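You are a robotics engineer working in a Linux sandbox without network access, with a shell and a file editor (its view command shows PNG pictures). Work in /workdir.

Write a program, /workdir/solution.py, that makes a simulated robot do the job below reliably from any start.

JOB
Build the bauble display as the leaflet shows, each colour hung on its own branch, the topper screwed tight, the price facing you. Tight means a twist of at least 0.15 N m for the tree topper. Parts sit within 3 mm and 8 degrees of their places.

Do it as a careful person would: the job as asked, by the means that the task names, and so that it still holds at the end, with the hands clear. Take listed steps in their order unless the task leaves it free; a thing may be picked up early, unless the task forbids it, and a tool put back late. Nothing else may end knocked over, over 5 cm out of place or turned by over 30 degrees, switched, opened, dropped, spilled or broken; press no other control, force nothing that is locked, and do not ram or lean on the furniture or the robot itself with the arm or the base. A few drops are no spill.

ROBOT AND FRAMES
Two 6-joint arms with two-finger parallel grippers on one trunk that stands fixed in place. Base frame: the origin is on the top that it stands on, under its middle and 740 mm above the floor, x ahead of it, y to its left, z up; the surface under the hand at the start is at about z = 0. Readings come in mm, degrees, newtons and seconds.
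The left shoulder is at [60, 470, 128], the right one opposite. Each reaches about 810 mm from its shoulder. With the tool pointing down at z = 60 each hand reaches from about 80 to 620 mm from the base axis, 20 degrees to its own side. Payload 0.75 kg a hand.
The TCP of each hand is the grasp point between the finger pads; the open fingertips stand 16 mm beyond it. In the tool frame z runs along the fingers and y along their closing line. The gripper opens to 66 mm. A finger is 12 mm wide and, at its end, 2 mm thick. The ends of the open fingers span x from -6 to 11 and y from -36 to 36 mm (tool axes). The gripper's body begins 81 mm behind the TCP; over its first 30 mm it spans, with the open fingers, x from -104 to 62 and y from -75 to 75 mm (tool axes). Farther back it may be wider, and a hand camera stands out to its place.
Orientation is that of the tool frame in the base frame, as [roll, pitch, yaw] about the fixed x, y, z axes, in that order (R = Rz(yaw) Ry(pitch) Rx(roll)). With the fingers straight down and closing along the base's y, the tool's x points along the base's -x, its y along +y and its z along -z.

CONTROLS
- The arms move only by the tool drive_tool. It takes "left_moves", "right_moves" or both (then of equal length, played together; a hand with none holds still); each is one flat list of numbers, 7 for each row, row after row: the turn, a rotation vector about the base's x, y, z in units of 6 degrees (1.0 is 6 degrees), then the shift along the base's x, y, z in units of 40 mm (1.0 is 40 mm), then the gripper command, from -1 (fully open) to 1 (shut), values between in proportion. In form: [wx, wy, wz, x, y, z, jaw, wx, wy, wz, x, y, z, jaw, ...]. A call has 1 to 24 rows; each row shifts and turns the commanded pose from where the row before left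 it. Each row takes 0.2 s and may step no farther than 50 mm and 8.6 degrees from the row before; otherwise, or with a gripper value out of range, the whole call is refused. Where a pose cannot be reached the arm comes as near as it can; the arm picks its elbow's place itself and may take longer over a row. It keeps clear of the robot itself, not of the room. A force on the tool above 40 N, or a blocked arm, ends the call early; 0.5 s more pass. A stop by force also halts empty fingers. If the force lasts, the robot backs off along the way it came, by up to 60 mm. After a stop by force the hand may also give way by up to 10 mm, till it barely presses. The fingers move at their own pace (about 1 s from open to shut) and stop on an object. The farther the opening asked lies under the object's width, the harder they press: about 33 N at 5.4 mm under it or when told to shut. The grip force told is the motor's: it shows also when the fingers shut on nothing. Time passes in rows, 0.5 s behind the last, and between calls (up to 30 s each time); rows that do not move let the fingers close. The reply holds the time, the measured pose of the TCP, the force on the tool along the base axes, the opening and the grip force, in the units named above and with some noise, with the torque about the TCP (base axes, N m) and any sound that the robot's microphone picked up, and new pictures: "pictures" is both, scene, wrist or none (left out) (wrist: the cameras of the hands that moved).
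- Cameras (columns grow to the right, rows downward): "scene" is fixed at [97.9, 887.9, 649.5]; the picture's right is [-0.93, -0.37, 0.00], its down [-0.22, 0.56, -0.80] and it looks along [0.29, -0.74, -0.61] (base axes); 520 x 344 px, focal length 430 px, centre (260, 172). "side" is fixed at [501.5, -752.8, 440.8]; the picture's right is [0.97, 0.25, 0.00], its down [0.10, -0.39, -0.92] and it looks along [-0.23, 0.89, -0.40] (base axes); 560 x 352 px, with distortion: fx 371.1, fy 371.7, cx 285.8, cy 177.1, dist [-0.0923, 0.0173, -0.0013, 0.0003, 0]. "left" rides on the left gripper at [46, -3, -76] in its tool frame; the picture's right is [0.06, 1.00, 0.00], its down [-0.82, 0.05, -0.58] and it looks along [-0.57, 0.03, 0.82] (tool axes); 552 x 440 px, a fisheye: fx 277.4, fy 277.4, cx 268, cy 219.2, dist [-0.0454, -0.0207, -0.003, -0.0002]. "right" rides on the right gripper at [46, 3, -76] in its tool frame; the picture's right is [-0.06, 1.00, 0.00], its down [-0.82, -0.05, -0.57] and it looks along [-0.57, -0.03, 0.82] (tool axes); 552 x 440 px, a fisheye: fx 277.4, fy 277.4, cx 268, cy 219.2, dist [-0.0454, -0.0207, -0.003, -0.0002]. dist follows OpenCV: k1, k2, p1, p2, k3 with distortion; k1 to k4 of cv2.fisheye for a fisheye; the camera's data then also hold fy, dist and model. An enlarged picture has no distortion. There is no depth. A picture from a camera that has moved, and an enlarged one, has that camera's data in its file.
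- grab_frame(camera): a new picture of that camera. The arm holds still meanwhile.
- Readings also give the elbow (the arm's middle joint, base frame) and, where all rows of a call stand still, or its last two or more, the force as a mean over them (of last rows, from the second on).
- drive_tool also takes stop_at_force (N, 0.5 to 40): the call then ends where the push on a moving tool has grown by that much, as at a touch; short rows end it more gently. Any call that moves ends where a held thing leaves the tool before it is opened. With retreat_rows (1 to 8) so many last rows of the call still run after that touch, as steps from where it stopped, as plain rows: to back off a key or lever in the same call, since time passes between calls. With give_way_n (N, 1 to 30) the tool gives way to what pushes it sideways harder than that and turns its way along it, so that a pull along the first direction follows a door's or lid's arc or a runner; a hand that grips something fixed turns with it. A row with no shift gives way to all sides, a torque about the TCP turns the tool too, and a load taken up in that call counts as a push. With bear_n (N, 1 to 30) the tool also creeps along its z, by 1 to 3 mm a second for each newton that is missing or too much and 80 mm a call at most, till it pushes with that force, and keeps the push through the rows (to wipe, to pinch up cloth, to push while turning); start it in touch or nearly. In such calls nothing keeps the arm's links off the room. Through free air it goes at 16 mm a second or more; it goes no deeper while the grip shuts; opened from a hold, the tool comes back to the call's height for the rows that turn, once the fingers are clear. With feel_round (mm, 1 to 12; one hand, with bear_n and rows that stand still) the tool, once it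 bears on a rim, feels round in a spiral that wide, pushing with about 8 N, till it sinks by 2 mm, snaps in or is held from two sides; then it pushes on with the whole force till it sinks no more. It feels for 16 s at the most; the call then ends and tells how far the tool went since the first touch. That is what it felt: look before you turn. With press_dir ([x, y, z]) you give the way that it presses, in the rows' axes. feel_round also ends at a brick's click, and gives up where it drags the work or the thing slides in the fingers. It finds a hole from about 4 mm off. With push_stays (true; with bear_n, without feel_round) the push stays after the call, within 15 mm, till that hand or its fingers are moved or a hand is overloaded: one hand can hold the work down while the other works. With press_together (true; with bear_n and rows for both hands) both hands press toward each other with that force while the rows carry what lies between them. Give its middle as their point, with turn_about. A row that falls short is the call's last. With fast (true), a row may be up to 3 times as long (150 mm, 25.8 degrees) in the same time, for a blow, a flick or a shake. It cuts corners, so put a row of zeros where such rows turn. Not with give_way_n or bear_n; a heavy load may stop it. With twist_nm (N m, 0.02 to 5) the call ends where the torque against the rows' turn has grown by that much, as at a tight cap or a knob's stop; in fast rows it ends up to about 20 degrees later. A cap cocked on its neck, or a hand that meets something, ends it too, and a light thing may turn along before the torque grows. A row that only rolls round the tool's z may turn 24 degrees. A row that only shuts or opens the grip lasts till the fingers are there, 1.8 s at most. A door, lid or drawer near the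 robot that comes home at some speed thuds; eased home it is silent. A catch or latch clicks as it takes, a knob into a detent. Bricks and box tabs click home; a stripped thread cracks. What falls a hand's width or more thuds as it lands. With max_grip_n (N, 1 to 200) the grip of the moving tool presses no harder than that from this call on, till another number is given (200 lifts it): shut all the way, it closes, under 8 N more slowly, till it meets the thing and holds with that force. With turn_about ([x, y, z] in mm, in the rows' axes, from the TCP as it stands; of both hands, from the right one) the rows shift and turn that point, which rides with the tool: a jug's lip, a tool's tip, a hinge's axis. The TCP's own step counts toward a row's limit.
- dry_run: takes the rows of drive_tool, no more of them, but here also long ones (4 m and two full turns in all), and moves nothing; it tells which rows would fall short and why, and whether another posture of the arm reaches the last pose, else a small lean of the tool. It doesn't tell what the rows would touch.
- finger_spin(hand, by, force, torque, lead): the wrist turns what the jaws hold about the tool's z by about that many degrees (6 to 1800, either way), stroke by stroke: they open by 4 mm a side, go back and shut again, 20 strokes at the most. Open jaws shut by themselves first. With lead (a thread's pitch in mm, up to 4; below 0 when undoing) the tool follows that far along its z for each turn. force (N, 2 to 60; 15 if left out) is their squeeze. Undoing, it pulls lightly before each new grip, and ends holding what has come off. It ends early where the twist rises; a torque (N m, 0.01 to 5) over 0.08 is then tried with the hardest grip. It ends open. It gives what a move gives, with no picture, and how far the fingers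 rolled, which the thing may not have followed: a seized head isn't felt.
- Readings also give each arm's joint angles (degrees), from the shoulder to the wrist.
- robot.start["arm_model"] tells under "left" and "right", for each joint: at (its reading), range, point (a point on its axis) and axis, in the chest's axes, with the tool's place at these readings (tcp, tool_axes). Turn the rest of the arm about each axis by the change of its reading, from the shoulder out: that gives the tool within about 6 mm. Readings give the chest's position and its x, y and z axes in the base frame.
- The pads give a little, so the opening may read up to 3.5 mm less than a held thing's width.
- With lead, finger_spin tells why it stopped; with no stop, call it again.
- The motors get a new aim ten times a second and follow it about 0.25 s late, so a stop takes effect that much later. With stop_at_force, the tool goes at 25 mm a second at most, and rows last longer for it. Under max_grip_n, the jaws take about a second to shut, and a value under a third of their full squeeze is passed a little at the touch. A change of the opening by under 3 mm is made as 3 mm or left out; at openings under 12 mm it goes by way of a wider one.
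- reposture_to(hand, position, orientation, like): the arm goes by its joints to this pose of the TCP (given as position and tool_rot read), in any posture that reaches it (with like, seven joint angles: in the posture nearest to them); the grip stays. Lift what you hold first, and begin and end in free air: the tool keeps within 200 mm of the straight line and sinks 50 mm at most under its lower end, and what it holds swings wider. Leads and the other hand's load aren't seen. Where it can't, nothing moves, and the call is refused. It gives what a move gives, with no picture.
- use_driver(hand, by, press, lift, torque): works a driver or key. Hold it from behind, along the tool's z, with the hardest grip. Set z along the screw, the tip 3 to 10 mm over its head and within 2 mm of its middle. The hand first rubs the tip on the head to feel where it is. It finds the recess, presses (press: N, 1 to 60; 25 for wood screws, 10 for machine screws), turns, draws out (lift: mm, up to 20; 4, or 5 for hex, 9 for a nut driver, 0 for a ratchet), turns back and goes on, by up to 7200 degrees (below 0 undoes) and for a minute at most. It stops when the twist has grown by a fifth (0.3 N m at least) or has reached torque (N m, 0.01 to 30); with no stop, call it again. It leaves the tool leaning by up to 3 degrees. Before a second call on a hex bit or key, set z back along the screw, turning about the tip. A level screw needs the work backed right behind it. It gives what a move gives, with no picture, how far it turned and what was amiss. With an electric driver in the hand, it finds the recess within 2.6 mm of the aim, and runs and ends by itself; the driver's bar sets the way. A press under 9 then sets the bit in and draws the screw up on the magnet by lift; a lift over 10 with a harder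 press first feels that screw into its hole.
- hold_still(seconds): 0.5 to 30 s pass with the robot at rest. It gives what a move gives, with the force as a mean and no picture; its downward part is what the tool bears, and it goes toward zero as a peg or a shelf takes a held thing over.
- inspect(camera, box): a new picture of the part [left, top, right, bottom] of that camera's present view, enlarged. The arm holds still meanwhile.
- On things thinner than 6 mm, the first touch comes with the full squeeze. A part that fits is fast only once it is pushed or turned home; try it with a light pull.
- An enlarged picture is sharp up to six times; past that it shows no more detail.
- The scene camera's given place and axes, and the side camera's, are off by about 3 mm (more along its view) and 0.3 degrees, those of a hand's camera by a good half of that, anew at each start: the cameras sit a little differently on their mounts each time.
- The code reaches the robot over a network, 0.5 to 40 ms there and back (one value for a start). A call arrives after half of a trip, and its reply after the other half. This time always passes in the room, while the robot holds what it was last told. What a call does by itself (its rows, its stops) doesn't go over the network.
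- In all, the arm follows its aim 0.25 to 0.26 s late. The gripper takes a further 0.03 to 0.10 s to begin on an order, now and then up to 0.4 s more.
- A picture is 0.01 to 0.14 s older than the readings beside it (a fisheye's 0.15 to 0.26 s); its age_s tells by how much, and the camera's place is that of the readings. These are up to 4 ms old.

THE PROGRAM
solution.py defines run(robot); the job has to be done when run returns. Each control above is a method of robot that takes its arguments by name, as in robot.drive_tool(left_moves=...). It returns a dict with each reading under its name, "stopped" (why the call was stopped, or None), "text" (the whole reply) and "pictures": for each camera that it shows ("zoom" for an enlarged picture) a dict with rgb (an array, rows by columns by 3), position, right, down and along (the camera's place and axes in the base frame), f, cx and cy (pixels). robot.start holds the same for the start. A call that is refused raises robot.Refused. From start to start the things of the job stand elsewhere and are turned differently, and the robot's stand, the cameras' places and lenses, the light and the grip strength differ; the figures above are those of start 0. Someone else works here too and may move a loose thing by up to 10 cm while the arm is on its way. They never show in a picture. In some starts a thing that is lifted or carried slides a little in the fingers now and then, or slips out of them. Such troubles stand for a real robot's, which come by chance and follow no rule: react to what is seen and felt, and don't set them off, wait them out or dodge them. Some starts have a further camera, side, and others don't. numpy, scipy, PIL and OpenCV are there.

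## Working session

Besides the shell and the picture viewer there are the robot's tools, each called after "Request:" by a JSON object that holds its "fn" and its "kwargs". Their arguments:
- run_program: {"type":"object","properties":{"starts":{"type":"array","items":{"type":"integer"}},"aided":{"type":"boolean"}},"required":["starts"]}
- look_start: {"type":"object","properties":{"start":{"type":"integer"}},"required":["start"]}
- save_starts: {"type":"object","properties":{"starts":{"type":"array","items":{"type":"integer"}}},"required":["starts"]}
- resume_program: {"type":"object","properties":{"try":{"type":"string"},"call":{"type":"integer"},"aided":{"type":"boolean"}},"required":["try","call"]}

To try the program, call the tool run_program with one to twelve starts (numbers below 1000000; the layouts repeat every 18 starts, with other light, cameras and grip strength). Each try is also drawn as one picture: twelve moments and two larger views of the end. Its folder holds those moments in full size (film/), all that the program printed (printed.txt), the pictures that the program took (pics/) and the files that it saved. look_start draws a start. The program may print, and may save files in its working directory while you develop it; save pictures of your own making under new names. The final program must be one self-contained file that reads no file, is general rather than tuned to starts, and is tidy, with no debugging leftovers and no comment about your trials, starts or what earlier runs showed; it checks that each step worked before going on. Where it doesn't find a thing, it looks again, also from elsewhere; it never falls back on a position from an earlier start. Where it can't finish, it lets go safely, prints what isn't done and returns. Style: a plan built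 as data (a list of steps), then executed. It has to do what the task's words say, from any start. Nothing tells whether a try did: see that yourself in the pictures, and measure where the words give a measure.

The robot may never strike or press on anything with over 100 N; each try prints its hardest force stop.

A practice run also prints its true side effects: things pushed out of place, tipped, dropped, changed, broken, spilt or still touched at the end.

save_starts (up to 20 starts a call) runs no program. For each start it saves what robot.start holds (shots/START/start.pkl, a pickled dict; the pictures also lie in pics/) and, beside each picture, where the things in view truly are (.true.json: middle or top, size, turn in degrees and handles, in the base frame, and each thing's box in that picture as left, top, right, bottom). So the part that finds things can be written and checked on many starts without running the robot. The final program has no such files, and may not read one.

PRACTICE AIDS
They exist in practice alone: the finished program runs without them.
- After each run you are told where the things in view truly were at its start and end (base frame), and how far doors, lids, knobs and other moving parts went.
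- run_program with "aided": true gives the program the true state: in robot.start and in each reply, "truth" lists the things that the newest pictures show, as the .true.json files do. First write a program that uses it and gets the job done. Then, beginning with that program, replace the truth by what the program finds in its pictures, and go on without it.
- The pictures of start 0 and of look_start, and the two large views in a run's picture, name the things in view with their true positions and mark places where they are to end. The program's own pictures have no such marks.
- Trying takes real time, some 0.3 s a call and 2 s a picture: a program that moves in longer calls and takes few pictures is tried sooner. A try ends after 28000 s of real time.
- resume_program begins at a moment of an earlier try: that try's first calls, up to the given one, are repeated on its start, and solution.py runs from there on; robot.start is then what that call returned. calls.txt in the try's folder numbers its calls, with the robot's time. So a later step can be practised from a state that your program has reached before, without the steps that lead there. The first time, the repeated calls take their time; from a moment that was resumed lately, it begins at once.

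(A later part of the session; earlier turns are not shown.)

```bash
cd /workdir && cat src/e_arm.py
```

```text
# ---------------------------------------------------------------- the room

class Trouble(Exception):
    """Something did not go as it should."""


class Room:
    """What an arm has to keep clear of: a floor, large bodies with flat faces, and a cloud."""

    def __init__(self, floor, slabs, clouds):
        self.floor, self.slabs = floor, slabs
        self.cloud = np.vstack(clouds + [body.cloud_at(place) for body, place in slabs])

    def gap(self, body, place):
        own = body.cloud_at(place)
        return min((own[:, 2] - own[:, 3]).min() - self.floor, body.gap(place, self.cloud),
                   *(slab.gap(at, own) for slab, at in self.slabs))


PEDESTAL = Rod((0, 0, 0), (0, 0, 120), 72).cloud(20)


def limbs(side, q):
    points = chain(side, q)[1]
    return [Rod(points[1], points[2], 50), Rod(points[2], points[3], 38)]


def slack(side, q, room, width, load=None):
    """Room to spare round an arm in a posture; load is a body with its pose in the hand."""
    if not within_limits(q):
        return -np.inf
    tool = forward(side, q)
    links = limbs(side, q)
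    own = np.vstack([PEDESTAL + [*SHOULDER[side][:2], 0, 0], links[0].cloud(20)])
    gaps = [room.gap(fingers(round(width)), tool), room.gap(PALM, tool) - 5, PALM.gap(tool, own)]
    gaps += [(link.distance(room.cloud[:, :3]) - room.cloud[:, 3]).min() - 15 for link in links]
    if load:
        gaps += [room.gap(load[0], tool @ load[1]), load[0].gap(tool @ load[1], own)]
    return min(gaps)


def sweep(side, a, b):
    """About how far the hand's farthest point goes between two postures."""
    d = difference(forward(side, b), forward(side, a))
    return max(np.linalg.norm(d[:3]) + 2.6 * np.linalg.norm(d[3:]), 3 * np.abs(b - a).max())


def find_way(side, start, goal, room_at, margin=20.0):
    """Postures that lead from start to goal with room to spare, by growing a tree from each end."""
    ends = [(end, room_at(end) - 1.5) for end in (start, goal)]

    def free(a, b):
        steps = np.linspace(a, b, 2 + int(sweep(side, a, b) / 14))[1:]
        return all(room_at(q) >= min(margin, *(spare + 0.12 * sweep(side, end, q) for end, spare in ends))
                   for q in steps[np.argsort(np.arange(len(steps)) * 0.618 % 1)])

    def branch(tree, q):
        for way in sorted(tree, key=lambda way: np.abs(way[-1] - q) @ [6, 6, 6, 3, 3, 2])[:2]:
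            if free(way[-1], q):
                return way + [q]

    if free(start, goal):
        return [goal]
    dice, trees = np.random.default_rng(0), ([[start]], [[goal]])
    for k in range(1500):
        near, size = start + (goal - start) * dice.choice([0, 1, dice.random()]), 0.3 + dice.random() * min(3, k / 25)
        q = joints_for(side, nudged(forward(side, near), size * dice.normal([-20, 0, 50, 0, 0, 0], [40, 40, 40, 8, 8, 8])), near)
        if q is None or room_at(q) < margin / 2:
            continue
        ways = [branch(tree, q) for tree in trees]
        if all(ways):
            way = ways[0] + ways[1][-2::-1]
            for i in range(len(way) - 2, 0, -1):
                if free(way[i - 1], way[i + 1]):
                    del way[i]
            return way[1:]
        for tree, way in zip(trees, ways):
            if way:
                tree.append(way)
    raise Trouble("no free way for the %s hand" % side)


# ---------------------------------------------------------------- an arm with its camera

class Arm:
    """Poses here are true ones: the joints' readings are corrected by calibrated offsets."""

    def __init__(self, cell, side):
        self.cell, self.side = cell, side
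        self.offsets, self.opening, self.held, self.grip = np.zeros(6), WIDEST, None, None
        self.read = read_joints(side, cell.reply)
        self.trail = Trail(side)
        self.aim = self.trail.aim(self.read)
        start = cell.reply["pictures"][side]
        self.tint = table_tint(start["rgb"])
        self.lens = Picture(start, self.tint)
        self.mount = self.told_mount = inverse(forward(side, self.read)) @ self.lens.camera

    @property
    def q(self):
        return self.read + self.offsets

    @property
    def tool(self):
        return forward(self.side, self.q)

    @property
    def width(self):
        return self.cell.reply[self.side + "_grip_width"]

    @property
    def load(self):
        return self.held and (self.held.body, self.held.in_hand)

    def cloud(self):
        return np.vstack([PALM.cloud_at(self.tool), fingers(round(self.width)).cloud_at(self.tool)] +
                         [limb.cloud(20) for limb in limbs(self.side, self.q)])

    def posture(self, tool, near=None):
        q = joints_for(self.side, tool, near)
        return q if within_limits(q) else None

    def drive(self, aims, rest=0, **options):
        """Plays commanded poses as rows. Tells whether they ran to their end."""
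        jaw = 1 - 2 * float(np.clip(self.opening, 0, WIDEST)) / WIDEST
        aims = list(aims) + [aims[-1] if aims else self.aim] * rest
        for first in range(0, len(aims), 24):
            part = [self.aim] + aims[first:first + 24]
            steps = [difference(b, a) for a, b in zip(part, part[1:])]
            rows = [float(x) for d in steps for x in (*d[3:] / 6, *d[:3] / 40, jaw)]
            reply = self.cell.call("drive_tool", **{self.side + "_moves": rows}, **options)
            self.aim = part[-1]
            if "bear_n" in options or any("out of reach" in key for key in reply):
                self.aim = self.trail.aim(self.read)
                self.trail.age(1.0)
                return False
            if reply["stopped"]:
                tool = forward(self.side, self.read)
                between = [nudged(a, d * t) for a, d in zip(part, steps) for t in np.linspace(0, 1, 21)]
                self.aim = min(between, key=lambda T: np.linalg.norm(difference(T, tool) * [1, 1, 1, 2, 2, 2]))
                self.trail.age(1.0)
                return False
        return True

    def follow(self, postures, stride=30.0, rest=0, free=True, **options):
        """Goes through postures, commanding ahead of each joint by its friction and its sag.

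        In free air, the miss at the end tells where the command really lies.
        """
        aims, start, here, step = [], self.q, self.q, np.zeros(6)
        for q in postures:
            step = q - here
            self.trail.push = np.where(np.abs(step) > 0.04, np.sign(step), self.trail.push)
            for between in np.linspace(here, q, 1 + int(np.ceil(sweep(self.side, here, q) / stride + 1e-6)))[1:]:
                aim, last = self.trail.aim(between - self.offsets), (aims or [self.aim])[-1]
                d = difference(aim, last)
                count = int(max(np.linalg.norm(d[:3]) / 48, np.linalg.norm(d[3:]) / 8.4)) + 1
                aims += [nudged(last, d * (k + 1) / count) for k in range(count)]
            here = q
        arrived = self.drive(aims, rest, **options)
        moved = np.abs(self.q - start)
        self.trail.age(4e-4 * (1 + moved.max()), 2.5e-5 * moved.max())
        if arrived and free:
            self.trail.learn(self.read, self.aim, (moved > 0.12) & (np.abs(step) > 0.04))
        return arrived

    def straight(self, start, end, near):
        """Postures along a straight line of the tool, or None where it leaves the arm's reach."""
        d, postures = difference(end, start), []
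        for t in np.linspace(0, 1, 2 + int(np.linalg.norm(d * [1, 1, 1, 2, 2, 2]) / 20))[1:]:
            near = self.posture(nudged(start, d * t), near)
            if near is None:
                return None
            postures.append(near)
        return postures

    def move(self, tool, stride=12.0, **options):
        postures = self.straight(self.tool, tool, self.q)
        if postures is None:
            raise Trouble("a place is out of the %s hand's reach" % self.side)
        return self.follow(postures, stride, **options)

    def settle(self, tool, point=PAD):
        """Creeps up to a pose in free air, so that no joint has to turn back. Tells the miss at a point of the hand."""
        way = difference(self.tool, tool)
        left = np.linalg.norm(way[:3])
        for short in [d for d in (7, 3) if left > d + 3] + [0]:
            self.move(nudged(tool, way * short / left), 6)
        return carry(tool, point) - carry(self.tool, point)

    def travel(self, tool, room):
        """Goes to a pose by a way that keeps clear of everything."""
        goal = self.posture(tool)
        if goal is None:
            raise Trouble("a place is out of the %s hand's reach" % self.side)
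        width = max(self.width, self.opening)
        way = find_way(self.side, self.q, goal, lambda q: slack(self.side, q, room, width, self.load))
        for q in way:
            ease = q + (self.q - q) * min(1, 15 / (sweep(self.side, self.q, q) + 1e-6))
            if not self.follow([ease, (ease + q) / 2, q], 40):
                raise Trouble("the %s hand was stopped on its way" % self.side)

    def open_to(self, width):
        self.opening = width
        self.drive([], 1)

    def close(self, force=200):
        self.opening = 0.0
        self.drive([], 1, max_grip_n=force)
        self.drive([], 2)

    def pinches(self):
        """Whether the opening suits the grip; the pads give a little."""
        return -5.5 < self.width - self.grip.span < 2.5

    def view(self, point, distance, azimuth, tilt, above=0.1):
        """The tool's pose from which its camera has a point ahead, a little clear of the fingers."""
        R = pointing(azimuth, tilt)
        camera = pose(R=R) @ self.mount
        return pose(point - camera[:3, 3] - distance * unit(camera[:3, 2] - above * camera[:3, 1]), R)

    def zoom(self, points, margin=15):
        """An enlarged picture that takes in some points of the room, once the arm has come to rest."""
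        self.cell.call("hold_still", seconds=0.7)
        uv = self.lens.project(carry(inverse(self.tool @ self.mount), points))
        low = np.clip(uv.min(0) - margin, 0, self.lens.size - 60)
        high = np.clip(uv.max(0) + margin, low + 60, self.lens.size)
        data = self.cell.call("inspect", camera=self.side, box=[int(x) for x in (*low, *high)])["pictures"]["zoom"]
        self.read = joints_for(self.side, camera_pose(data) @ inverse(self.told_mount), self.read)
        return Picture(data, self.tint, self.tool @ self.mount, [(fingers(round(self.width + 1)).shapes, inverse(self.mount), 1.0)])

    def calibrate_mount(self):
        """Finds where the camera sits from where it sees the open fingertips."""
        tips = fingertips(self.width)
        picture = self.zoom(carry(self.tool, np.vstack([tip.corners for tip in tips])))
        fit = Fit(lambda x: [(picture, [(tips, inverse(shifted(self.told_mount, x)))], [])], [2.5] * 3, slide=30)
        if fit.support[0] > 0.2:
            self.mount = shifted(self.told_mount, fit.x)
```

```bash
cd /workdir && cat src/f_cell.py src/g_hands.py
```

```text
# ---------------------------------------------------------------- the robot at its table

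TRUNK = Body([Rod((0, 0, 0), (0, 0, 900), 50)])
LEAFLET = Body([Solid([(x + 0.53 * z, y, z) for x in (518, 700) for y in (-140, 400) for z in (0, 280)])], 40)
TALLEST = 95.0
UNSURVEYED = Body([block((200, -800, 0), (800, -340, 88))], 40)
PARKED = {"left": pose((230, 400, 260), pointing(-20, 10)), "right": pose((230, -280, 250), pointing(20, 10))}
SURVEY = {"left": [((360, 410), 0), ((340, 400), -55), ((230, 220), -50), ((400, 280), -30), ((290, 60), -55), ((450, 50), -60)],
          "right": [((350, -170), 30), ((360, -120), 75), ((330, 30), 65)]}


class Cell:
    def __init__(self, robot):
        self.robot, self.reply = robot, robot.start
        self.left, self.right = Arm(self, "left"), Arm(self, "right")
        self.things = [Thing(name, kind) for name, kind, count in KIT for _ in range(count)]
        self.base, self.surveyed = None, False

    def call(self, control, **arguments):
        reply = getattr(self.robot, control)(**arguments)
        if "left_position" in reply:
            self.reply = reply
            for arm in (self.left, self.right):
                arm.read = read_joints(arm.side, reply)
        return reply

    def room(self, arm, without=(), floor=0.0):
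        """Until everything has been found, the whole table counts as covered with things."""
        other = self.right if arm is self.left else self.left
        clouds = [TRUNK.cloud] + ([] if other in without else [other.cloud()])
        clouds += [thing.body.cloud_at(thing.place) for thing in self.things
                   if thing.place is not None and thing not in without]
        slabs = [(LEAFLET, pose()), (UNSURVEYED, pose())]
        if self.base is not None:
            slabs += [] if SLAB in without else [(SLAB, self.base)]
            clouds += [] if POST in without else [POST.cloud_at(self.base)]
        return Room(floor if self.surveyed else TALLEST, slabs, clouds)

    def go_and_see(self, arm, point, distances, azimuths, tilts, spare=25, above=0.1):
        """Takes the first of some views of a point that the arm can get to."""
        room = self.room(arm)
        for azimuth, distance, tilt in product(azimuths, distances, tilts):
            tool = arm.view(point, distance, azimuth, tilt, above)
            if slack(arm.side, arm.posture(tool), room, WIDEST, arm.load) > spare:
                arm.travel(tool, room)
                return True
        return False

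    def rise(self):
        """Lifts both hands straight up, above the post if they can."""
        for arm in (self.left, self.right):
            lifts = np.arange(0, STUD_TOP + 45 - arm.tool[2, 3], 10)
            lift = max([0, *(z for z in lifts if arm.posture(shifted(arm.tool, [0, 0, z + 15])) is not None)])
            arm.move(shifted(arm.tool, [0, 0, lift]), 25)

    def park(self, arm):
        if np.linalg.norm(difference(arm.tool, PARKED[arm.side])) > 15:
            arm.travel(PARKED[arm.side], self.room(arm))

    def fit_base(self, picture, place, spread, **options):
        return fit_body([picture], SLAB.shapes + POST.shapes, place, spread, self.cover(picture, place), **options)

    def base_in(self, picture):
        """The base's pose from a wide picture: the post is a tall brass line on a white block."""
        feet = np.array(list(product(np.arange(200, 560, 3.0), np.arange(-200, 400, 3.0), [0])))

        def seen(material, points):
            uv = picture.project(carry(inverse(picture.camera), (feet[:, None] + points).reshape(-1, 3)))
            return sample(cv2.GaussianBlur(picture.material(material), (0, 0), 1.0), uv.reshape(len(feet), -1, 2)).mean(1)

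        score = seen("brass", np.linspace((0, 0, 35), (0, 0, 280), 30)) * (0.2 + seen("marble", ring(50, BASE_TOP, 12)))
        foot = feet[score.argmax()]
        fits = [self.fit_base(picture, upright(*foot, yaw), [8, 8, 3, 0.3, 0.3, 10], slide=10) for yaw in range(-135, -45, 15)]
        place, fit = max(fits, key=lambda found: found[1].support[0])
        return upright(*place[:2, 3], 0, wrap(heading(place[:, 0]) + 90, 90) - 90) if fit.support[0] > 0.4 else None

    def find_base(self):
        for camera in [name for name in ("scene", "side", "left", "right") if name in self.robot.start["pictures"]]:
            data = self.call("grab_frame", camera=camera)["pictures"][camera]
            self.base = self.base_in(Picture(data, table_tint(data["rgb"])))
            if self.base is not None:
                return
        raise Trouble("the base is nowhere to be seen")

    def calibrate(self, arm, turns):
        """Finds an arm's joint offsets, and with the left arm the base's place, from views of the base."""
        arm.calibrate_mount()
        mount, base, views = arm.mount, self.base, []
        outline = carry(base, np.vstack([rectangle(65, 65, 0), rectangle(65, 65, BASE_TOP), [(0, 0, STUD_TOP)]]))
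        spread = np.r_[[3.0] * 6, [0.7] * 3, [0.2] * 3, [8, 8, 5] if arm is self.left else [1, 1, 0.1]]

        def misses(x):
            at = nudged(base, np.r_[x[12:14], 0, 0, 0, x[14]])
            return np.hstack([weights @ difference(camera @ inverse(forward(arm.side, read + x[:6]) @ nudged(mount, x[6:12])) @ at, seen)
                              for read, camera, seen, weights in views] + [x / spread])

        facing = heading(base[:3, 3] - SHOULDER[arm.side])
        for turned, tilt in turns:
            azimuths = facing + turned * np.array([1, 0.8, 0.6, 0.4])
            if not self.go_and_see(arm, carry(self.base, (0, 0, 130)), (310, 350, 280, 400), azimuths, (tilt, tilt / 2), 25 if views else 33):
                continue
            picture = arm.zoom(outline, 20 if len(views) > 1 else 45)
            seen, fit = self.fit_base(picture, self.base, [20] * 3 + [4] * 3, slide=70, turns=range(-6, 7, 3), reaches=(14, 10, 6, 4, 2.5, 2))
            if fit.support[0] < 0.55:
                continue
            doubt = np.linalg.inv(fit.information) + np.diag([0.5] * 3 + [0.08] * 3) ** 2
            views.append((arm.read, picture.camera, seen, np.linalg.cholesky(np.linalg.inv(doubt)).T))
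            x = least_squares(misses, np.zeros(15), loss="soft_l1", f_scale=2.5).x
            arm.offsets, arm.mount = x[:6], nudged(mount, x[6:12])
            if arm is self.left:
                self.base = nudged(base, np.r_[x[12:14], 0, 0, 0, x[14]])
        if len(views) < 3:
            raise Trouble("the %s camera does not see the base well" % arm.side)

    def cover(self, picture, place, but=None):
        """What may stand between a camera and a place."""
        sight = Rod(picture.camera[:3, 3], place[:3, 3], 70)
        bodies = [(thing.body, thing.place) for thing in self.things if thing.place is not None and thing is not but]
        bodies += [(arm.held.body, arm.tool @ arm.held.in_hand) for arm in (self.left, self.right) if arm.held not in (None, but)]
        bodies += [(POST, self.base), (SLAB, self.base)] if but else []
        return [(body.shapes, at) for body, at in bodies if sight.distance(body.cloud_at(at)[:, :3]).min() < 0]

    def overview(self, arm, spot, azimuth):
        """A wide picture of the table round a spot, as a list that is empty where the arm can't get there."""
        point = np.array([*spot, 20.0])
        if not self.go_and_see(arm, point, (340, 300, 380), azimuth + np.array([0, -15, 15, -30, 30]), (0, 12), 20, 0.28):
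            return []
        return [arm.zoom(point + np.vstack([ring(150, 0, 8), ring(60, 80, 8)]), 2)]

    def survey(self, arm, turned=0):
        return [picture for spot, azimuth in SURVEY[arm.side] for picture in self.overview(arm, spot, azimuth + turned)]

    def find_all(self, pictures, fallen=False):
        """Finds every loose thing whose place isn't known, with more views as long as one is missing."""
        more = product((25, -25, 0), (self.left, self.right))
        while True:
            recognise(pictures, self.things, fallen=fallen)
            missing = [thing.name for thing in self.things if thing.place is None and thing.in_hand is None]
            if not missing:
                return
            turned, arm = next(more, (None, None))
            if arm is None:
                raise Trouble("not found: " + ", ".join(missing))
            pictures = self.survey(arm, turned)
            self.park(arm)

    def prepare(self):
        """Calibrates both arms on the base and finds all the parts."""
        self.rise()
        self.find_base()
        self.park(self.right)
        self.calibrate(self.left, [(0, 20), (-45, 5), (-40, 30), (45, 30), (50, 5)])
        pictures = self.survey(self.left)
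        self.park(self.left)
        self.calibrate(self.right, [(0, 20), (-35, 25), (35, 5), (30, 35), (-15, 35)])
        pictures += self.survey(self.right)
        self.park(self.right)
        self.find_all(pictures)
        self.surveyed = True

    def find_again(self, thing, arm):
        """Looks for a thing that isn't where it was: first near there, then everywhere."""
        spot, thing.place, thing.in_hand, thing.seat = (arm.tool if thing.place is None else thing.place)[:2, 3], None, None, None
        for turned in (0, 40, -40):
            recognise(self.overview(arm, spot, heading(spot - SHOULDER[arm.side][:2]) + turned), self.things, fallen=True)
            if thing.place is not None:
                return
        self.park(arm)
        self.find_all([], fallen=True)

    def match(self, picture, thing, place, spread, doubt, turns=(0,)):
        """The pose of a thing that lies within some millimetres of a guess, or None."""
        scale = picture.f / np.linalg.norm(place[:3, 3] - picture.camera[:3, 3])
        found, fit = fit_body([picture], thing.body.shapes, place, spread, self.cover(picture, place, thing),
                              slide=doubt * scale * (doubt > 2), turns=turns, reaches=(14, 10, 6, 4, 2.5, 2))
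        note("match", thing.name, picture, fit, found, place)
        return found if fit.counts[0] > 40 and fit.support[0] > 0.55 * thing.kind.crisp else None

    def close_up(self, arm, thing, place, also=()):
        near = thing.body.cloud[:, :3]
        points = carry(place, near[np.linalg.norm(near, axis=1) < 85])
        return arm.zoom(np.vstack([points, points.mean(0) + ring(35, 0, 4), *also]), 25)

    def see(self, arm, thing, doubt=10.0):
        """Renews the place of a thing from where the arm stands. Tells whether it is there."""
        found = self.match(self.close_up(arm, thing, thing.place), thing, thing.place, [doubt / 2, doubt / 2, 2, 0.8, 0.8, doubt], doubt)
        if found is not None:
            thing.place = found
        return found is not None

    def see_askew(self, arm, thing):
        """Like see, for a thing that may lean."""
        found = self.match(self.close_up(arm, thing, thing.place), thing, thing.place, [3, 3, 3, 6, 6, 3], 8, range(-16, 17, 4))
        if found is not None:
            thing.place = found
        return found is not None

    def see_in_hand(self, arm, picture=None):
        """Renews the pose of the held thing, which can slide and swivel between the pads. Tells whether it is there."""
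        thing, tool, pad = arm.held, arm.tool, pose(PAD)
        slip = difference(inverse(pad) @ thing.in_hand @ arm.grip.tool @ pad, pose()) * [1, 0, 1, 0, 1, 0]
        place = tool @ nudged(pad, slip) @ inverse(arm.grip.tool @ pad)
        picture = picture or self.close_up(arm, thing, place)
        lever = np.cross(tool[:3, :3].T, place[:3, 3] - carry(tool, PAD)).T
        B = np.block([[tool[:3, :3], np.radians(lever)], [np.zeros((3, 3)), tool[:3, :3]]]) * [3, 0.4, 3, 0.7, 4, 0.7]
        for doubt in (0, 12):
            found = self.match(picture, thing, place, B @ B.T, doubt)
            if found is not None:
                thing.in_hand = inverse(tool) @ found
                return True
        return False


# ---------------------------------------------------------------- taking and putting down

def spare(arm, tools, room, width, load=None):
    """The least room round an arm in some poses of its tool."""
    least = np.inf
    for tool in tools:
        least = min(least, slack(arm.side, arm.posture(tool), room, width, load))
        if least < -20:
            break
    return least


def strain(arm, tool):
    """Grows as a pose gets awkward: a wrist that is twisted, folded or nearly straight, an elbow that is nearly straight."""
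    q = arm.posture(tool)
    if q is None:
        return np.inf
    return abs(q[3]) / 30 + 3 * ramp(abs(q[5]), 90, 165) + 3 * ramp(q[4], 90, 120) + 6 * ramp(abs(q[4]), 25, 5) + 8 * ramp(q[2], 50, 25)


def backed(tool, distance):
    return tool @ pose((0, 0, -distance))


def standoff(thing, tool):
    """The pose from which the fingers go straight in, with their tips just higher than the thing."""
    cloud = thing.body.cloud_at(thing.place)
    rise = (cloud[:, 2] + cloud[:, 3]).max() + 12 - carry(tool, PAD)[2]
    return backed(tool, float(np.clip(rise / max(0.3, -tool[2, 2]), 38, 85)))


def choose_grip(cell, arm, thing, grips, onward=None):
    """The grip with most room to take a thing where it is; onward(grip) tells the room for what follows."""
    room, rated = cell.room(arm, [thing], -12), []
    for grip in grips:
        tool = thing.place @ grip.tool
        lowest = carry(tool, np.vstack([PALM.cloud[:, :3], fingers(round(grip.opening)).cloud[:, :3]]))[:, 2].min()
        gap = spare(arm, [tool, standoff(thing, tool), shifted(tool, [0, 0, 40])], room, grip.opening) if lowest > 0 else 0
        if gap > 1 and onward:
            gap = min(gap, onward(grip))
        if gap > 1:
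            rated.append((min(gap, 12) - strain(arm, tool) / 2 - 0.002 * len(rated), grip))
    return max(rated, key=lambda pair: pair[0])[1] if rated else None


def take(cell, arm, thing, grip, lift):
    """One attempt to take a thing. Tells whether the hand has it; if not, its place is known anew."""
    known, arm.grip, arm.opening = thing.place, grip, grip.opening
    arm.travel(standoff(thing, known @ grip.tool), cell.room(arm))
    if not cell.see(arm, thing):
        cell.find_again(thing, arm)
        return False
    if np.linalg.norm(difference(thing.place, known) * [1, 1, 1, 0, 0, 0.5]) > 12:
        return False
    arm.move(backed(thing.place @ grip.tool, 14), 10)
    if not cell.see(arm, thing, 4):
        arm.move(standoff(thing, known @ grip.tool))
        cell.find_again(thing, arm)
        return False
    tool = thing.place @ grip.tool
    miss = arm.settle(tool)
    arm.close()
    note("take", thing.name, miss, arm.width)
    arm.held, thing.in_hand, thing.place, rest = thing, inverse(arm.tool) @ thing.place, None, thing.place
    if arm.pinches():
        arm.move(shifted(tool, [0, 0, lift]), 10)
        if holding(cell, arm):
            return True
    arm.held, thing.in_hand, thing.place = None, None, rest
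    arm.open_to(grip.opening)
    arm.move(standoff(thing, tool))
    if not cell.see(arm, thing):
        cell.find_again(thing, arm)
    return False


def holding(cell, arm, picture=None):
    return arm.pinches() and cell.see_in_hand(arm, picture)


def pick(cell, arm, thing, grips, onward=None, lift=40):
    """Takes a thing by the best of some grips. Tells False where none of them will do."""
    for _ in range(6):
        grip = choose_grip(cell, arm, thing, grips, onward)
        if grip is None:
            return False
        if take(cell, arm, thing, grip, lift):
            return True
    raise Trouble("the %s hand does not get hold of the %s" % (arm.side, thing.name))


def let_go(cell, arm, place=None, back=45):
    """Opens the hand and draws it back along the fingers."""
    thing = arm.held
    arm.open_to(arm.grip.opening)
    arm.held, thing.place, thing.in_hand = None, arm.tool @ thing.in_hand if place is None else place, None
    arm.move(backed(arm.tool, back), 10)


def handy_place(cell, arm):
    """A pose on the bare table at which an arm can stand what it holds, and the left hand can take it well."""
    thing, kind, left = arm.held, arm.held.kind, cell.left
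    room, later = cell.room(arm, [left], -50), cell.room(left, [cell.right], -50)

    def ease(hand, tool, room):
        return min(20, spare(hand, [tool, backed(tool, 45), shifted(tool, [0, 0, 40])], room, kind.grips[0].opening)) - 2 * strain(hand, tool)

    rated = []
    for x, y, rest in product(range(170, 460, 30), range(-200, 330, 30), spun(20, kind.standing[0])):
        place = shifted(rest, [x, y, 0])
        cost = strain(arm, place @ inverse(thing.in_hand)) + np.hypot(x - 230, y - 60) / 150
        gap = room.gap(thing.body, place) if cost < 8 else 0
        if gap > 10:
            tools = sorted((place @ grip.tool for grip in kind.grips[::1 + len(kind.grips) // 12]), key=lambda tool: strain(left, tool))[:4]
            rated.append((cost + strain(left, tools[0]) - gap / 6, place, tools))
    best = (0, None)
    for _, place, tools in sorted(rated, key=lambda entry: entry[0])[:150]:
        rating = min(ease(arm, place @ inverse(thing.in_hand), room), max(ease(left, tool, later) for tool in tools))
        best = (rating, place) if rating > best[0] + 2 else best
    if best[1] is None:
        raise Trouble("there is no room to put down the " + thing.name)
    return best[1]


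def put_down(cell, arm, place):
    thing = arm.held
    arm.travel(shifted(place, [0, 0, 35]) @ inverse(thing.in_hand), cell.room(arm))
    if not holding(cell, arm):
        raise Slipped(arm)
    arm.move(shifted(place, [0, 0, 6]) @ inverse(thing.in_hand), 10)
    arm.move(shifted(place, [0, 0, -2]) @ inverse(thing.in_hand), 3, free=False)
    let_go(cell, arm, place)


class Slipped(Trouble):
    def __init__(self, arm):
        super().__init__("the %s slipped in the %s hand" % (arm.held.name, arm.side))


def fetch(cell, thing, onward=None, lift=40):
    """Gets a thing into the left hand. Where that can't take it as it lies, a hand first stands it elsewhere."""
    left, right = cell.left, cell.right
    for _ in range(3):
        if pick(cell, left, thing, thing.kind.grips, onward, lift):
            return
        for arm, other in ((right, left), (left, right))[::1 if thing.place[1, 3] < 50 else -1]:
            cell.park(other)
            if pick(cell, arm, thing, thing.kind.loose_grips, lift=lift):
                place = handy_place(cell, arm)
                note("dry", arm.side[0], thing.name, place[:2, 3].round(), round(heading(place[:, 0])))
                put_down(cell, arm, place)
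                cell.park(right)
                break
        else:
            break
    raise Trouble("there is no room to take the " + thing.name)
```

```bash
cd /workdir && cat src/h_post.py src/i_tag.py exp_common.py e7.py e5.py mk.sh
```

```text
# ---------------------------------------------------------------- onto the post

def above_stud(cell, thing, base, yaw, height):
    """The tool's pose that has the held thing on the post's axis, its underside at a height over the stud."""
    return base @ upright(0, 0, STUD_TOP + height + thing.kind.half, yaw) @ inverse(thing.in_hand)


def choose_yaw(cell, thing, seat, extra=(0,)):
    """The turn about the post at which the left hand has most room from the stud down to the seat."""
    arm, room, rated = cell.left, cell.room(cell.left), []
    for symmetry in thing.kind.symmetries:
        yaw = heading((seat @ symmetry)[:, 0])
        heights = np.linspace(10, seat[2, 3] - thing.kind.half - STUD_TOP, 5)
        tools = [above_stud(cell, thing, cell.base, yaw + more, height) for height in heights for more in extra]
        gap = spare(arm, tools + [backed(tools[-1], 45)], room, arm.grip.opening)
        if gap > 0:
            rated.append((min(gap, 12) - max(strain(arm, tool) for tool in tools), yaw))
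    if not rated:
        raise Slipped(arm)
    return max(rated)[1]


def sight_post(cell, thing, yaw):
    """The base's pose as the left hand finds it by the post's top, from either side of it."""
    arm, pictures = cell.left, []
    for aside in (18, -18):
        tool = above_stud(cell, thing, cell.base, yaw, 10) @ pose((0, aside, 0))
        arm.move(tool) if pictures else arm.travel(tool, cell.room(arm))
        pictures.append(cell.close_up(arm, thing, arm.tool @ thing.in_hand, [carry(cell.base, [(0, 0, POST_TOP - 35)])]))
        if not holding(cell, arm, pictures[-1]):
            raise Slipped(arm)
        pictures[-1].cover.append((thing.body.shapes, inverse(arm.mount) @ thing.in_hand, 0.5))
    top, fitted = pose((0, 0, POST_TOP)), [(other.body.shapes, other.place) for other in cell.things if other.seat is not None]
    B = np.block([[np.eye(3), np.radians(np.cross(np.eye(3), -top[:3, 3]).T)], [np.zeros((3, 3)), np.eye(3)]]) * [4, 4, 2, 0.4, 0.4, 0.5]
    base, fit = best_fit(pictures, POST.shapes, cell.base, B @ B.T, fitted, 60, 0.8)
    note("post", pictures, fit, base @ top, cell.base @ top)
    if min(fit.support) < 0.4:
        raise Trouble("the post is not where it was")
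    return base


def onto_stud(cell, thing, yaw, depth):
    """Lowers the held thing some way over the stud, and tells the base's pose as it was found."""
    arm = cell.left
    for _ in range(5):
        base = sight_post(cell, thing, yaw)
        mouth = carry(thing.in_hand, (0, 0, -thing.kind.half))
        for _ in range(2):
            arm.move(above_stud(cell, thing, base, yaw, 8), 6)
            miss = arm.settle(above_stud(cell, thing, base, yaw, 3), mouth)
            arm.move(above_stud(cell, thing, base, yaw, -depth), 3, free=False, rest=1)
            at = carry(inverse(base) @ arm.tool, mouth) - [0, 0, STUD_TOP]
            note("stud", miss, at, cell.reply["left_contact_force"])
            if at[2] < -0.45 * depth:
                return base
            arm.move(above_stud(cell, thing, base, yaw, 14), 5, free=False)
    raise Trouble("the %s does not go onto the stud" % thing.name)


def slide_on(cell, thing, seat):
    """Puts a sleeve or a branch on the post and carries it down to its seat."""
    arm, kind = cell.left, thing.kind
    fetch(cell, thing)
    yaw = choose_yaw(cell, thing, seat)
    base = onto_stud(cell, thing, yaw, 10)

    def lag(height, turned=0.0, stride=4.0):
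        tool = above_stud(cell, thing, base, yaw + turned, height)
        arm.move(tool, stride, free=False, rest=1)
        note("down", height, turned, difference(arm.tool, tool), cell.reply["left_contact_force"], cell.reply["stopped"])
        return arm.tool[2, 3] - tool[2, 3]

    bottom = seat[2, 3] - kind.half - STUD_TOP + 1
    for height in np.linspace(max(bottom, -25), bottom, 2 + int((-25 - bottom) / 40)):
        if not any(lag(height, turned) < 4 for turned in (0, 2, -2, 4, -4)):
            raise Trouble("the %s sticks on the post" % thing.name)
    let_go(cell, arm, base @ upright(0, 0, seat[2, 3], yaw))
    if not cell.see(arm, thing, 6) or abs(carry(inverse(base), thing.place[:3, 3])[2] - seat[2, 3]) > 4:
        raise Trouble("the %s is not on its seat" % thing.name)
    thing.seat = upright(0, 0, seat[2, 3], yaw)
    thing.place = cell.base @ thing.seat


# ---------------------------------------------------------------- the price tag

def sight_slot(cell, thing, seat, end):
    """The base's pose as the left hand finds it by the slot, from either side of it."""
    arm, pictures = cell.left, []
    for aside in (-15, 10):
        tool = cell.base @ shifted(seat, [14 * end, aside, TAB + 14]) @ inverse(thing.in_hand)
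        arm.move(tool) if pictures else arm.travel(tool, cell.room(arm))
        pictures.append(cell.close_up(arm, thing, arm.tool @ thing.in_hand, [carry(cell.base, rectangle(45, 20, BASE_TOP, centre=SLOT[:2]))]))
        if not holding(cell, arm, pictures[-1]):
            raise Slipped(arm)
        pictures[-1].cover.append((thing.body.shapes, inverse(arm.mount) @ thing.in_hand, 0.5))
    base, fit = best_fit(pictures, SLAB.shapes + POST.shapes, cell.base, [4, 4, 2, 0.4, 0.4, 1], [], 50, 0.8)
    note("post", pictures, fit, base @ seat, cell.base @ seat)
    if min(fit.support) < 0.4:
        raise Trouble("the slot is not where it was")
    return base


def slot_in(cell, thing, seat):
    """Stands the price tag in its slot, corner first: that corner finds the slot's side, then its end."""
    arm = cell.left

    def tilted(end, inward, across, height, dip, tip):
        corner = np.array([15.0 * end, -2, 0])
        return seat @ pose(corner + [-inward * end, across, TAB + height], rot_x(tip) @ rot_y(dip * end)) @ pose(-corner)

    def onward(grip):
        tools = [cell.base @ place @ grip.tool for place in (seat, tilted(np.sign(grip.tool[0, 3]), 3, 0, -3, 7, 5))]
        return spare(arm, tools + [backed(tools[0], 45), shifted(tools[0], [0, 0, 30])], cell.room(arm), grip.opening) - strain(arm, tools[0])

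    fetch(cell, thing, onward)
    end = np.sign(arm.grip.tool[0, 3])
    note("dry", heading(arm.tool[:3, 2]), arm.tool[2, :3])
    for inward, reach in ((3.5, 1.3), (4.5, 2.3), (2.5, 1.8)):
        base = sight_slot(cell, thing, seat, end)
        mark(cell, "slot")

        def at(*numbers):
            return base @ tilted(end, *numbers) @ inverse(thing.in_hand)

        arm.move(at(inward, 2, 12, 7, 5), 8)
        arm.settle(at(inward, 2, 2, 7, 5))
        for numbers in ((inward, 2, -3, 7, 5), (inward, -reach, -3, 7, 5), (-reach, -0.4, -3.3, 7, 2), (-0.6, 0, -6, 6, 0), (0, 0, -TAB - 2.5, 0, 0)):
            arm.move(at(*numbers), 1.5, free=False)
            now = inverse(base @ seat) @ arm.tool @ thing.in_hand
            note("tab", numbers, (carry(now, (15 * end, -2, 0)) - (15 * end, -2, TAB)) * (-end, 1, 1), turn_vector(now[:3, :3]))
        if difference(arm.tool, at(0, 0, -TAB, 0, 0))[2] < 2.5:
            break
        arm.move(at(0, 0, 14, 0, 0), 5, free=False)
    else:
        raise Trouble("the price tag does not go into its slot")
    let_go(cell, arm, base @ seat)
    front = heading(base[:3, 1]) + np.array([0, -15, 15, -30, 30])
    if not cell.go_and_see(arm, carry(thing.place, (0, 0, 20)), (180, 210, 240), front, (20, 10), 12, 0.2) or not cell.see_askew(arm, thing):
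        raise Trouble("the price tag is not in its slot")
    miss = difference(thing.place, cell.base @ seat)
    note("tag", miss)
    if abs(miss[2]) > 2.5 or np.linalg.norm(miss[3:]) > 5:
        raise Trouble("the price tag stands askew")
    thing.seat, thing.place = seat, cell.base @ seat

import pickle,sys,time,traceback
LOG=[]
class Rec:
    def __init__(s,robot): s.r=robot; s.start=robot.start; s.Refused=robot.Refused; LOG.append(('start',{},robot.start))
    def __getattr__(s,n):
        def f(**k):
            r=getattr(s.r,n)(**k); LOG.append((n,k,{a:b for a,b in r.items() if a not in('pictures','truth')}))
            return r
        return f
np.set_printoptions(precision=1,suppress=True,linewidth=200)
PICS=[]; FITS=[]; STATES={}; LAST=[None]; BASECALL=[0]
_pi=Picture.__init__
def _rec(self,data,tint,camera=None,cover=()):
    _pi(self,data,tint,camera,cover); self.index=len(PICS); PICS.append((data,tint,self.camera,[(p,m) for s,p,m in cover],LAST[0]))
Picture.__init__=_rec
_call=Cell.call
def _c(self,control,**k):
    r=_call(self,control,**k); LAST[0]=(control,k.get('camera'),self.reply['left_grip_width'],self.reply['right_grip_width'],len(LOG)-1); return r
Cell.call=_c
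NOTES=open('notes.txt','w')
def ncall(): return BASECALL[0]+len(LOG)-1
def note(*a):
    out=[]
    if a[0]=='match': a=(a[0],a[1],[a[2]],a[3],difference(a[4],a[5]))
    if a[0]=='post': a=(a[0],a[1],a[2],difference(a[3],a[4]))
    for x in a:
        if isinstance(x,list) and x and isinstance(x[0],Picture): out.append('pic'+','.join(str(p.index) for p in x))
        elif isinstance(x,Fit):
            out.append('sup '+','.join('%.2f/%d'%sc for sc in zip(x.support,x.counts))); i=0
            for o,pl in zip(getattr(x,'outlines',[]),x.places(x.x)):
                if len(o.uv): FITS.append((o.picture.index,o.pixels(pl),x.found[i:i+len(o.uv)])); i+=len(o.uv)
        elif isinstance(x,float): out.append('%.1f'%x)
        elif isinstance(x,(list,np.ndarray)): out.append('['+' '.join('%.1f'%v for v in np.ravel(x))+']')
        else: out.append(str(x))
    print(ncall(),*out,file=NOTES,flush=True)
def state(c):
    return dict(base=c.base,surveyed=c.surveyed,things=[(t.place,t.in_hand,t.seat) for t in c.things],n=ncall(),n0=BASECALL[0],
        arms={a.side:dict(offsets=a.offsets,opening=a.opening,grip=a.grip and dict(tool=a.grip.tool,span=a.grip.span,opening=a.grip.opening),aim=a.aim,trail=(a.trail.push.copy(),a.trail.state.copy(),a.trail.doubt.copy()),tint=a.tint,mount=a.mount,told_mount=a.told_mount,held=a.held and c.things.index(a.held)) for a in (c.left,c.right)})
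def mark(c,name): STATES[name]=state(c); note('== mark',name)
def restore(robot,run,name):
    import glob
    S,first=pickle.load(open(glob.glob('/workdir/runs/%s*/states.pkl'%run)[0],'rb')); S=S[name]
    now=robot.start; robot.start=first; c=Cell(robot); c.reply=now; BASECALL[0]=S['n']
    c.base,c.surveyed=S['base'],S['surveyed']
    for t,x in zip(c.things,S['things']): t.place,t.in_hand,t.seat=x
    for a in (c.left,c.right):
        d=dict(S['arms'][a.side]); a.trail.push,a.trail.state,a.trail.doubt=d.pop('trail'); g=d.pop('grip',None); a.grip=g and type('G',(),g)(); a.__dict__.update(d); a.held=None if a.held is None else c.things[a.held]; a.read=read_joints(a.side,now)
    return c
def save(robot,extra=None):
    pickle.dump(LOG,open('log.pkl','wb')); pickle.dump((PICS,dict(extra or {},fits=FITS)),open('pics.pkl','wb')); pickle.dump((STATES,robot.start),open('states.pkl','wb'))
def named(c,name): return [t for t in c.things if t.name==name and t.seat is None]
def run(robot):
    robot=Rec(robot)
    try:
        c=restore(robot,'020','obs'); t=c.left.held; a=c.left; seat=upright(0,-48,22); end=1
        t.in_hand=inverse(a.grip.tool)@pose((0,0,0)); t.in_hand=inverse(a.tool)@shifted(a.tool@t.in_hand,[0,0,2.0])
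        def tilted(inward, across, height, dip, tip):
            corner = np.array([15.0 * end, -2, 0])
            return seat @ pose(corner + [-inward * end, across, TAB + height], rot_x(tip) @ rot_y(dip * end)) @ pose(-corner)
        def go(*n,stride=1.5,free=False): a.move(base@tilted(*n)@inverse(t.in_hand),stride,free=free); return where(n)
        def where(n):
            now = inverse(base @ seat) @ a.tool @ t.in_hand
            v=(carry(now, (15 * end, -2, 0)) - (15 * end, -2, TAB)) * (-end, 1, 1)
            note("  tab", np.array(n,float), v, turn_vector(now[:3, :3]),c.reply['stopped'] or ''); return v
        for trial in range(4):
            base=sight_slot(c,t,seat,end); note('trial',trial)
            go(4,0,10,7,0,stride=8,free=True)
            if trial%2==0:
                a.settle(base@tilted(4,.5,2,7,0)@inverse(t.in_hand)); where(())
                a.drive([], 2, bear_n=3, feel_round=4, press_dir=[0, 0, -1]); v=where(()); note(c.reply.get('the left tool went since the first touch'))
            else:
                a.settle(base@tilted(4,2.2,2,7,7)@inverse(t.in_hand)); where(())
                h=go(4,2.2,-2,7,7)[2]
                for k in range(3):
                    v=go(4,-3-k,h-1.5,7,7); v=go(4,v[1],h-3.5,7,4)
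                    if v[2]<h-1.5: break
            v=go(-2.5,v[1],v[2],7,1); v=go(v[0]-1,v[1],v[2]-3.5,7,0); v=go(v[0],v[1],-TAB-2.5,0,0)
            a.move(shifted(a.tool,[0,0,16]),4,free=False)
    except Exception: print(traceback.format_exc()[-500:])
    finally: save(robot)
def run(robot):
    robot=Rec(robot)
    try:
        c=Cell(robot); c.prepare()
        mark(c,'ready')
        for k,(n,z,yaw) in enumerate([('long sleeve',67.5,0),('longest branch',112,0),('short sleeve',137,0),('long branch',162,90),('short sleeve',187,0),('short branch',212,0),('short sleeve',237,0),('shortest branch',262,90)]):
            slide_on(c,named(c,n)[0],upright(0,0,z,yaw)); mark(c,'p%d'%k)
        fetch(c,named(c,'topper')[0])
    except Exception: print(traceback.format_exc()[-500:])
    finally: save(robot)
#!/bin/bash
# mk.sh [experiment.py]
if [ -n "$1" ]; then cat src/_head.py src/[a-y]_*.py exp_common.py $1 > solution.py; else cat src/_head.py src/[a-z]_*.py > solution.py; fi
python -c "import ast;ast.parse(open('solution.py').read())"
```

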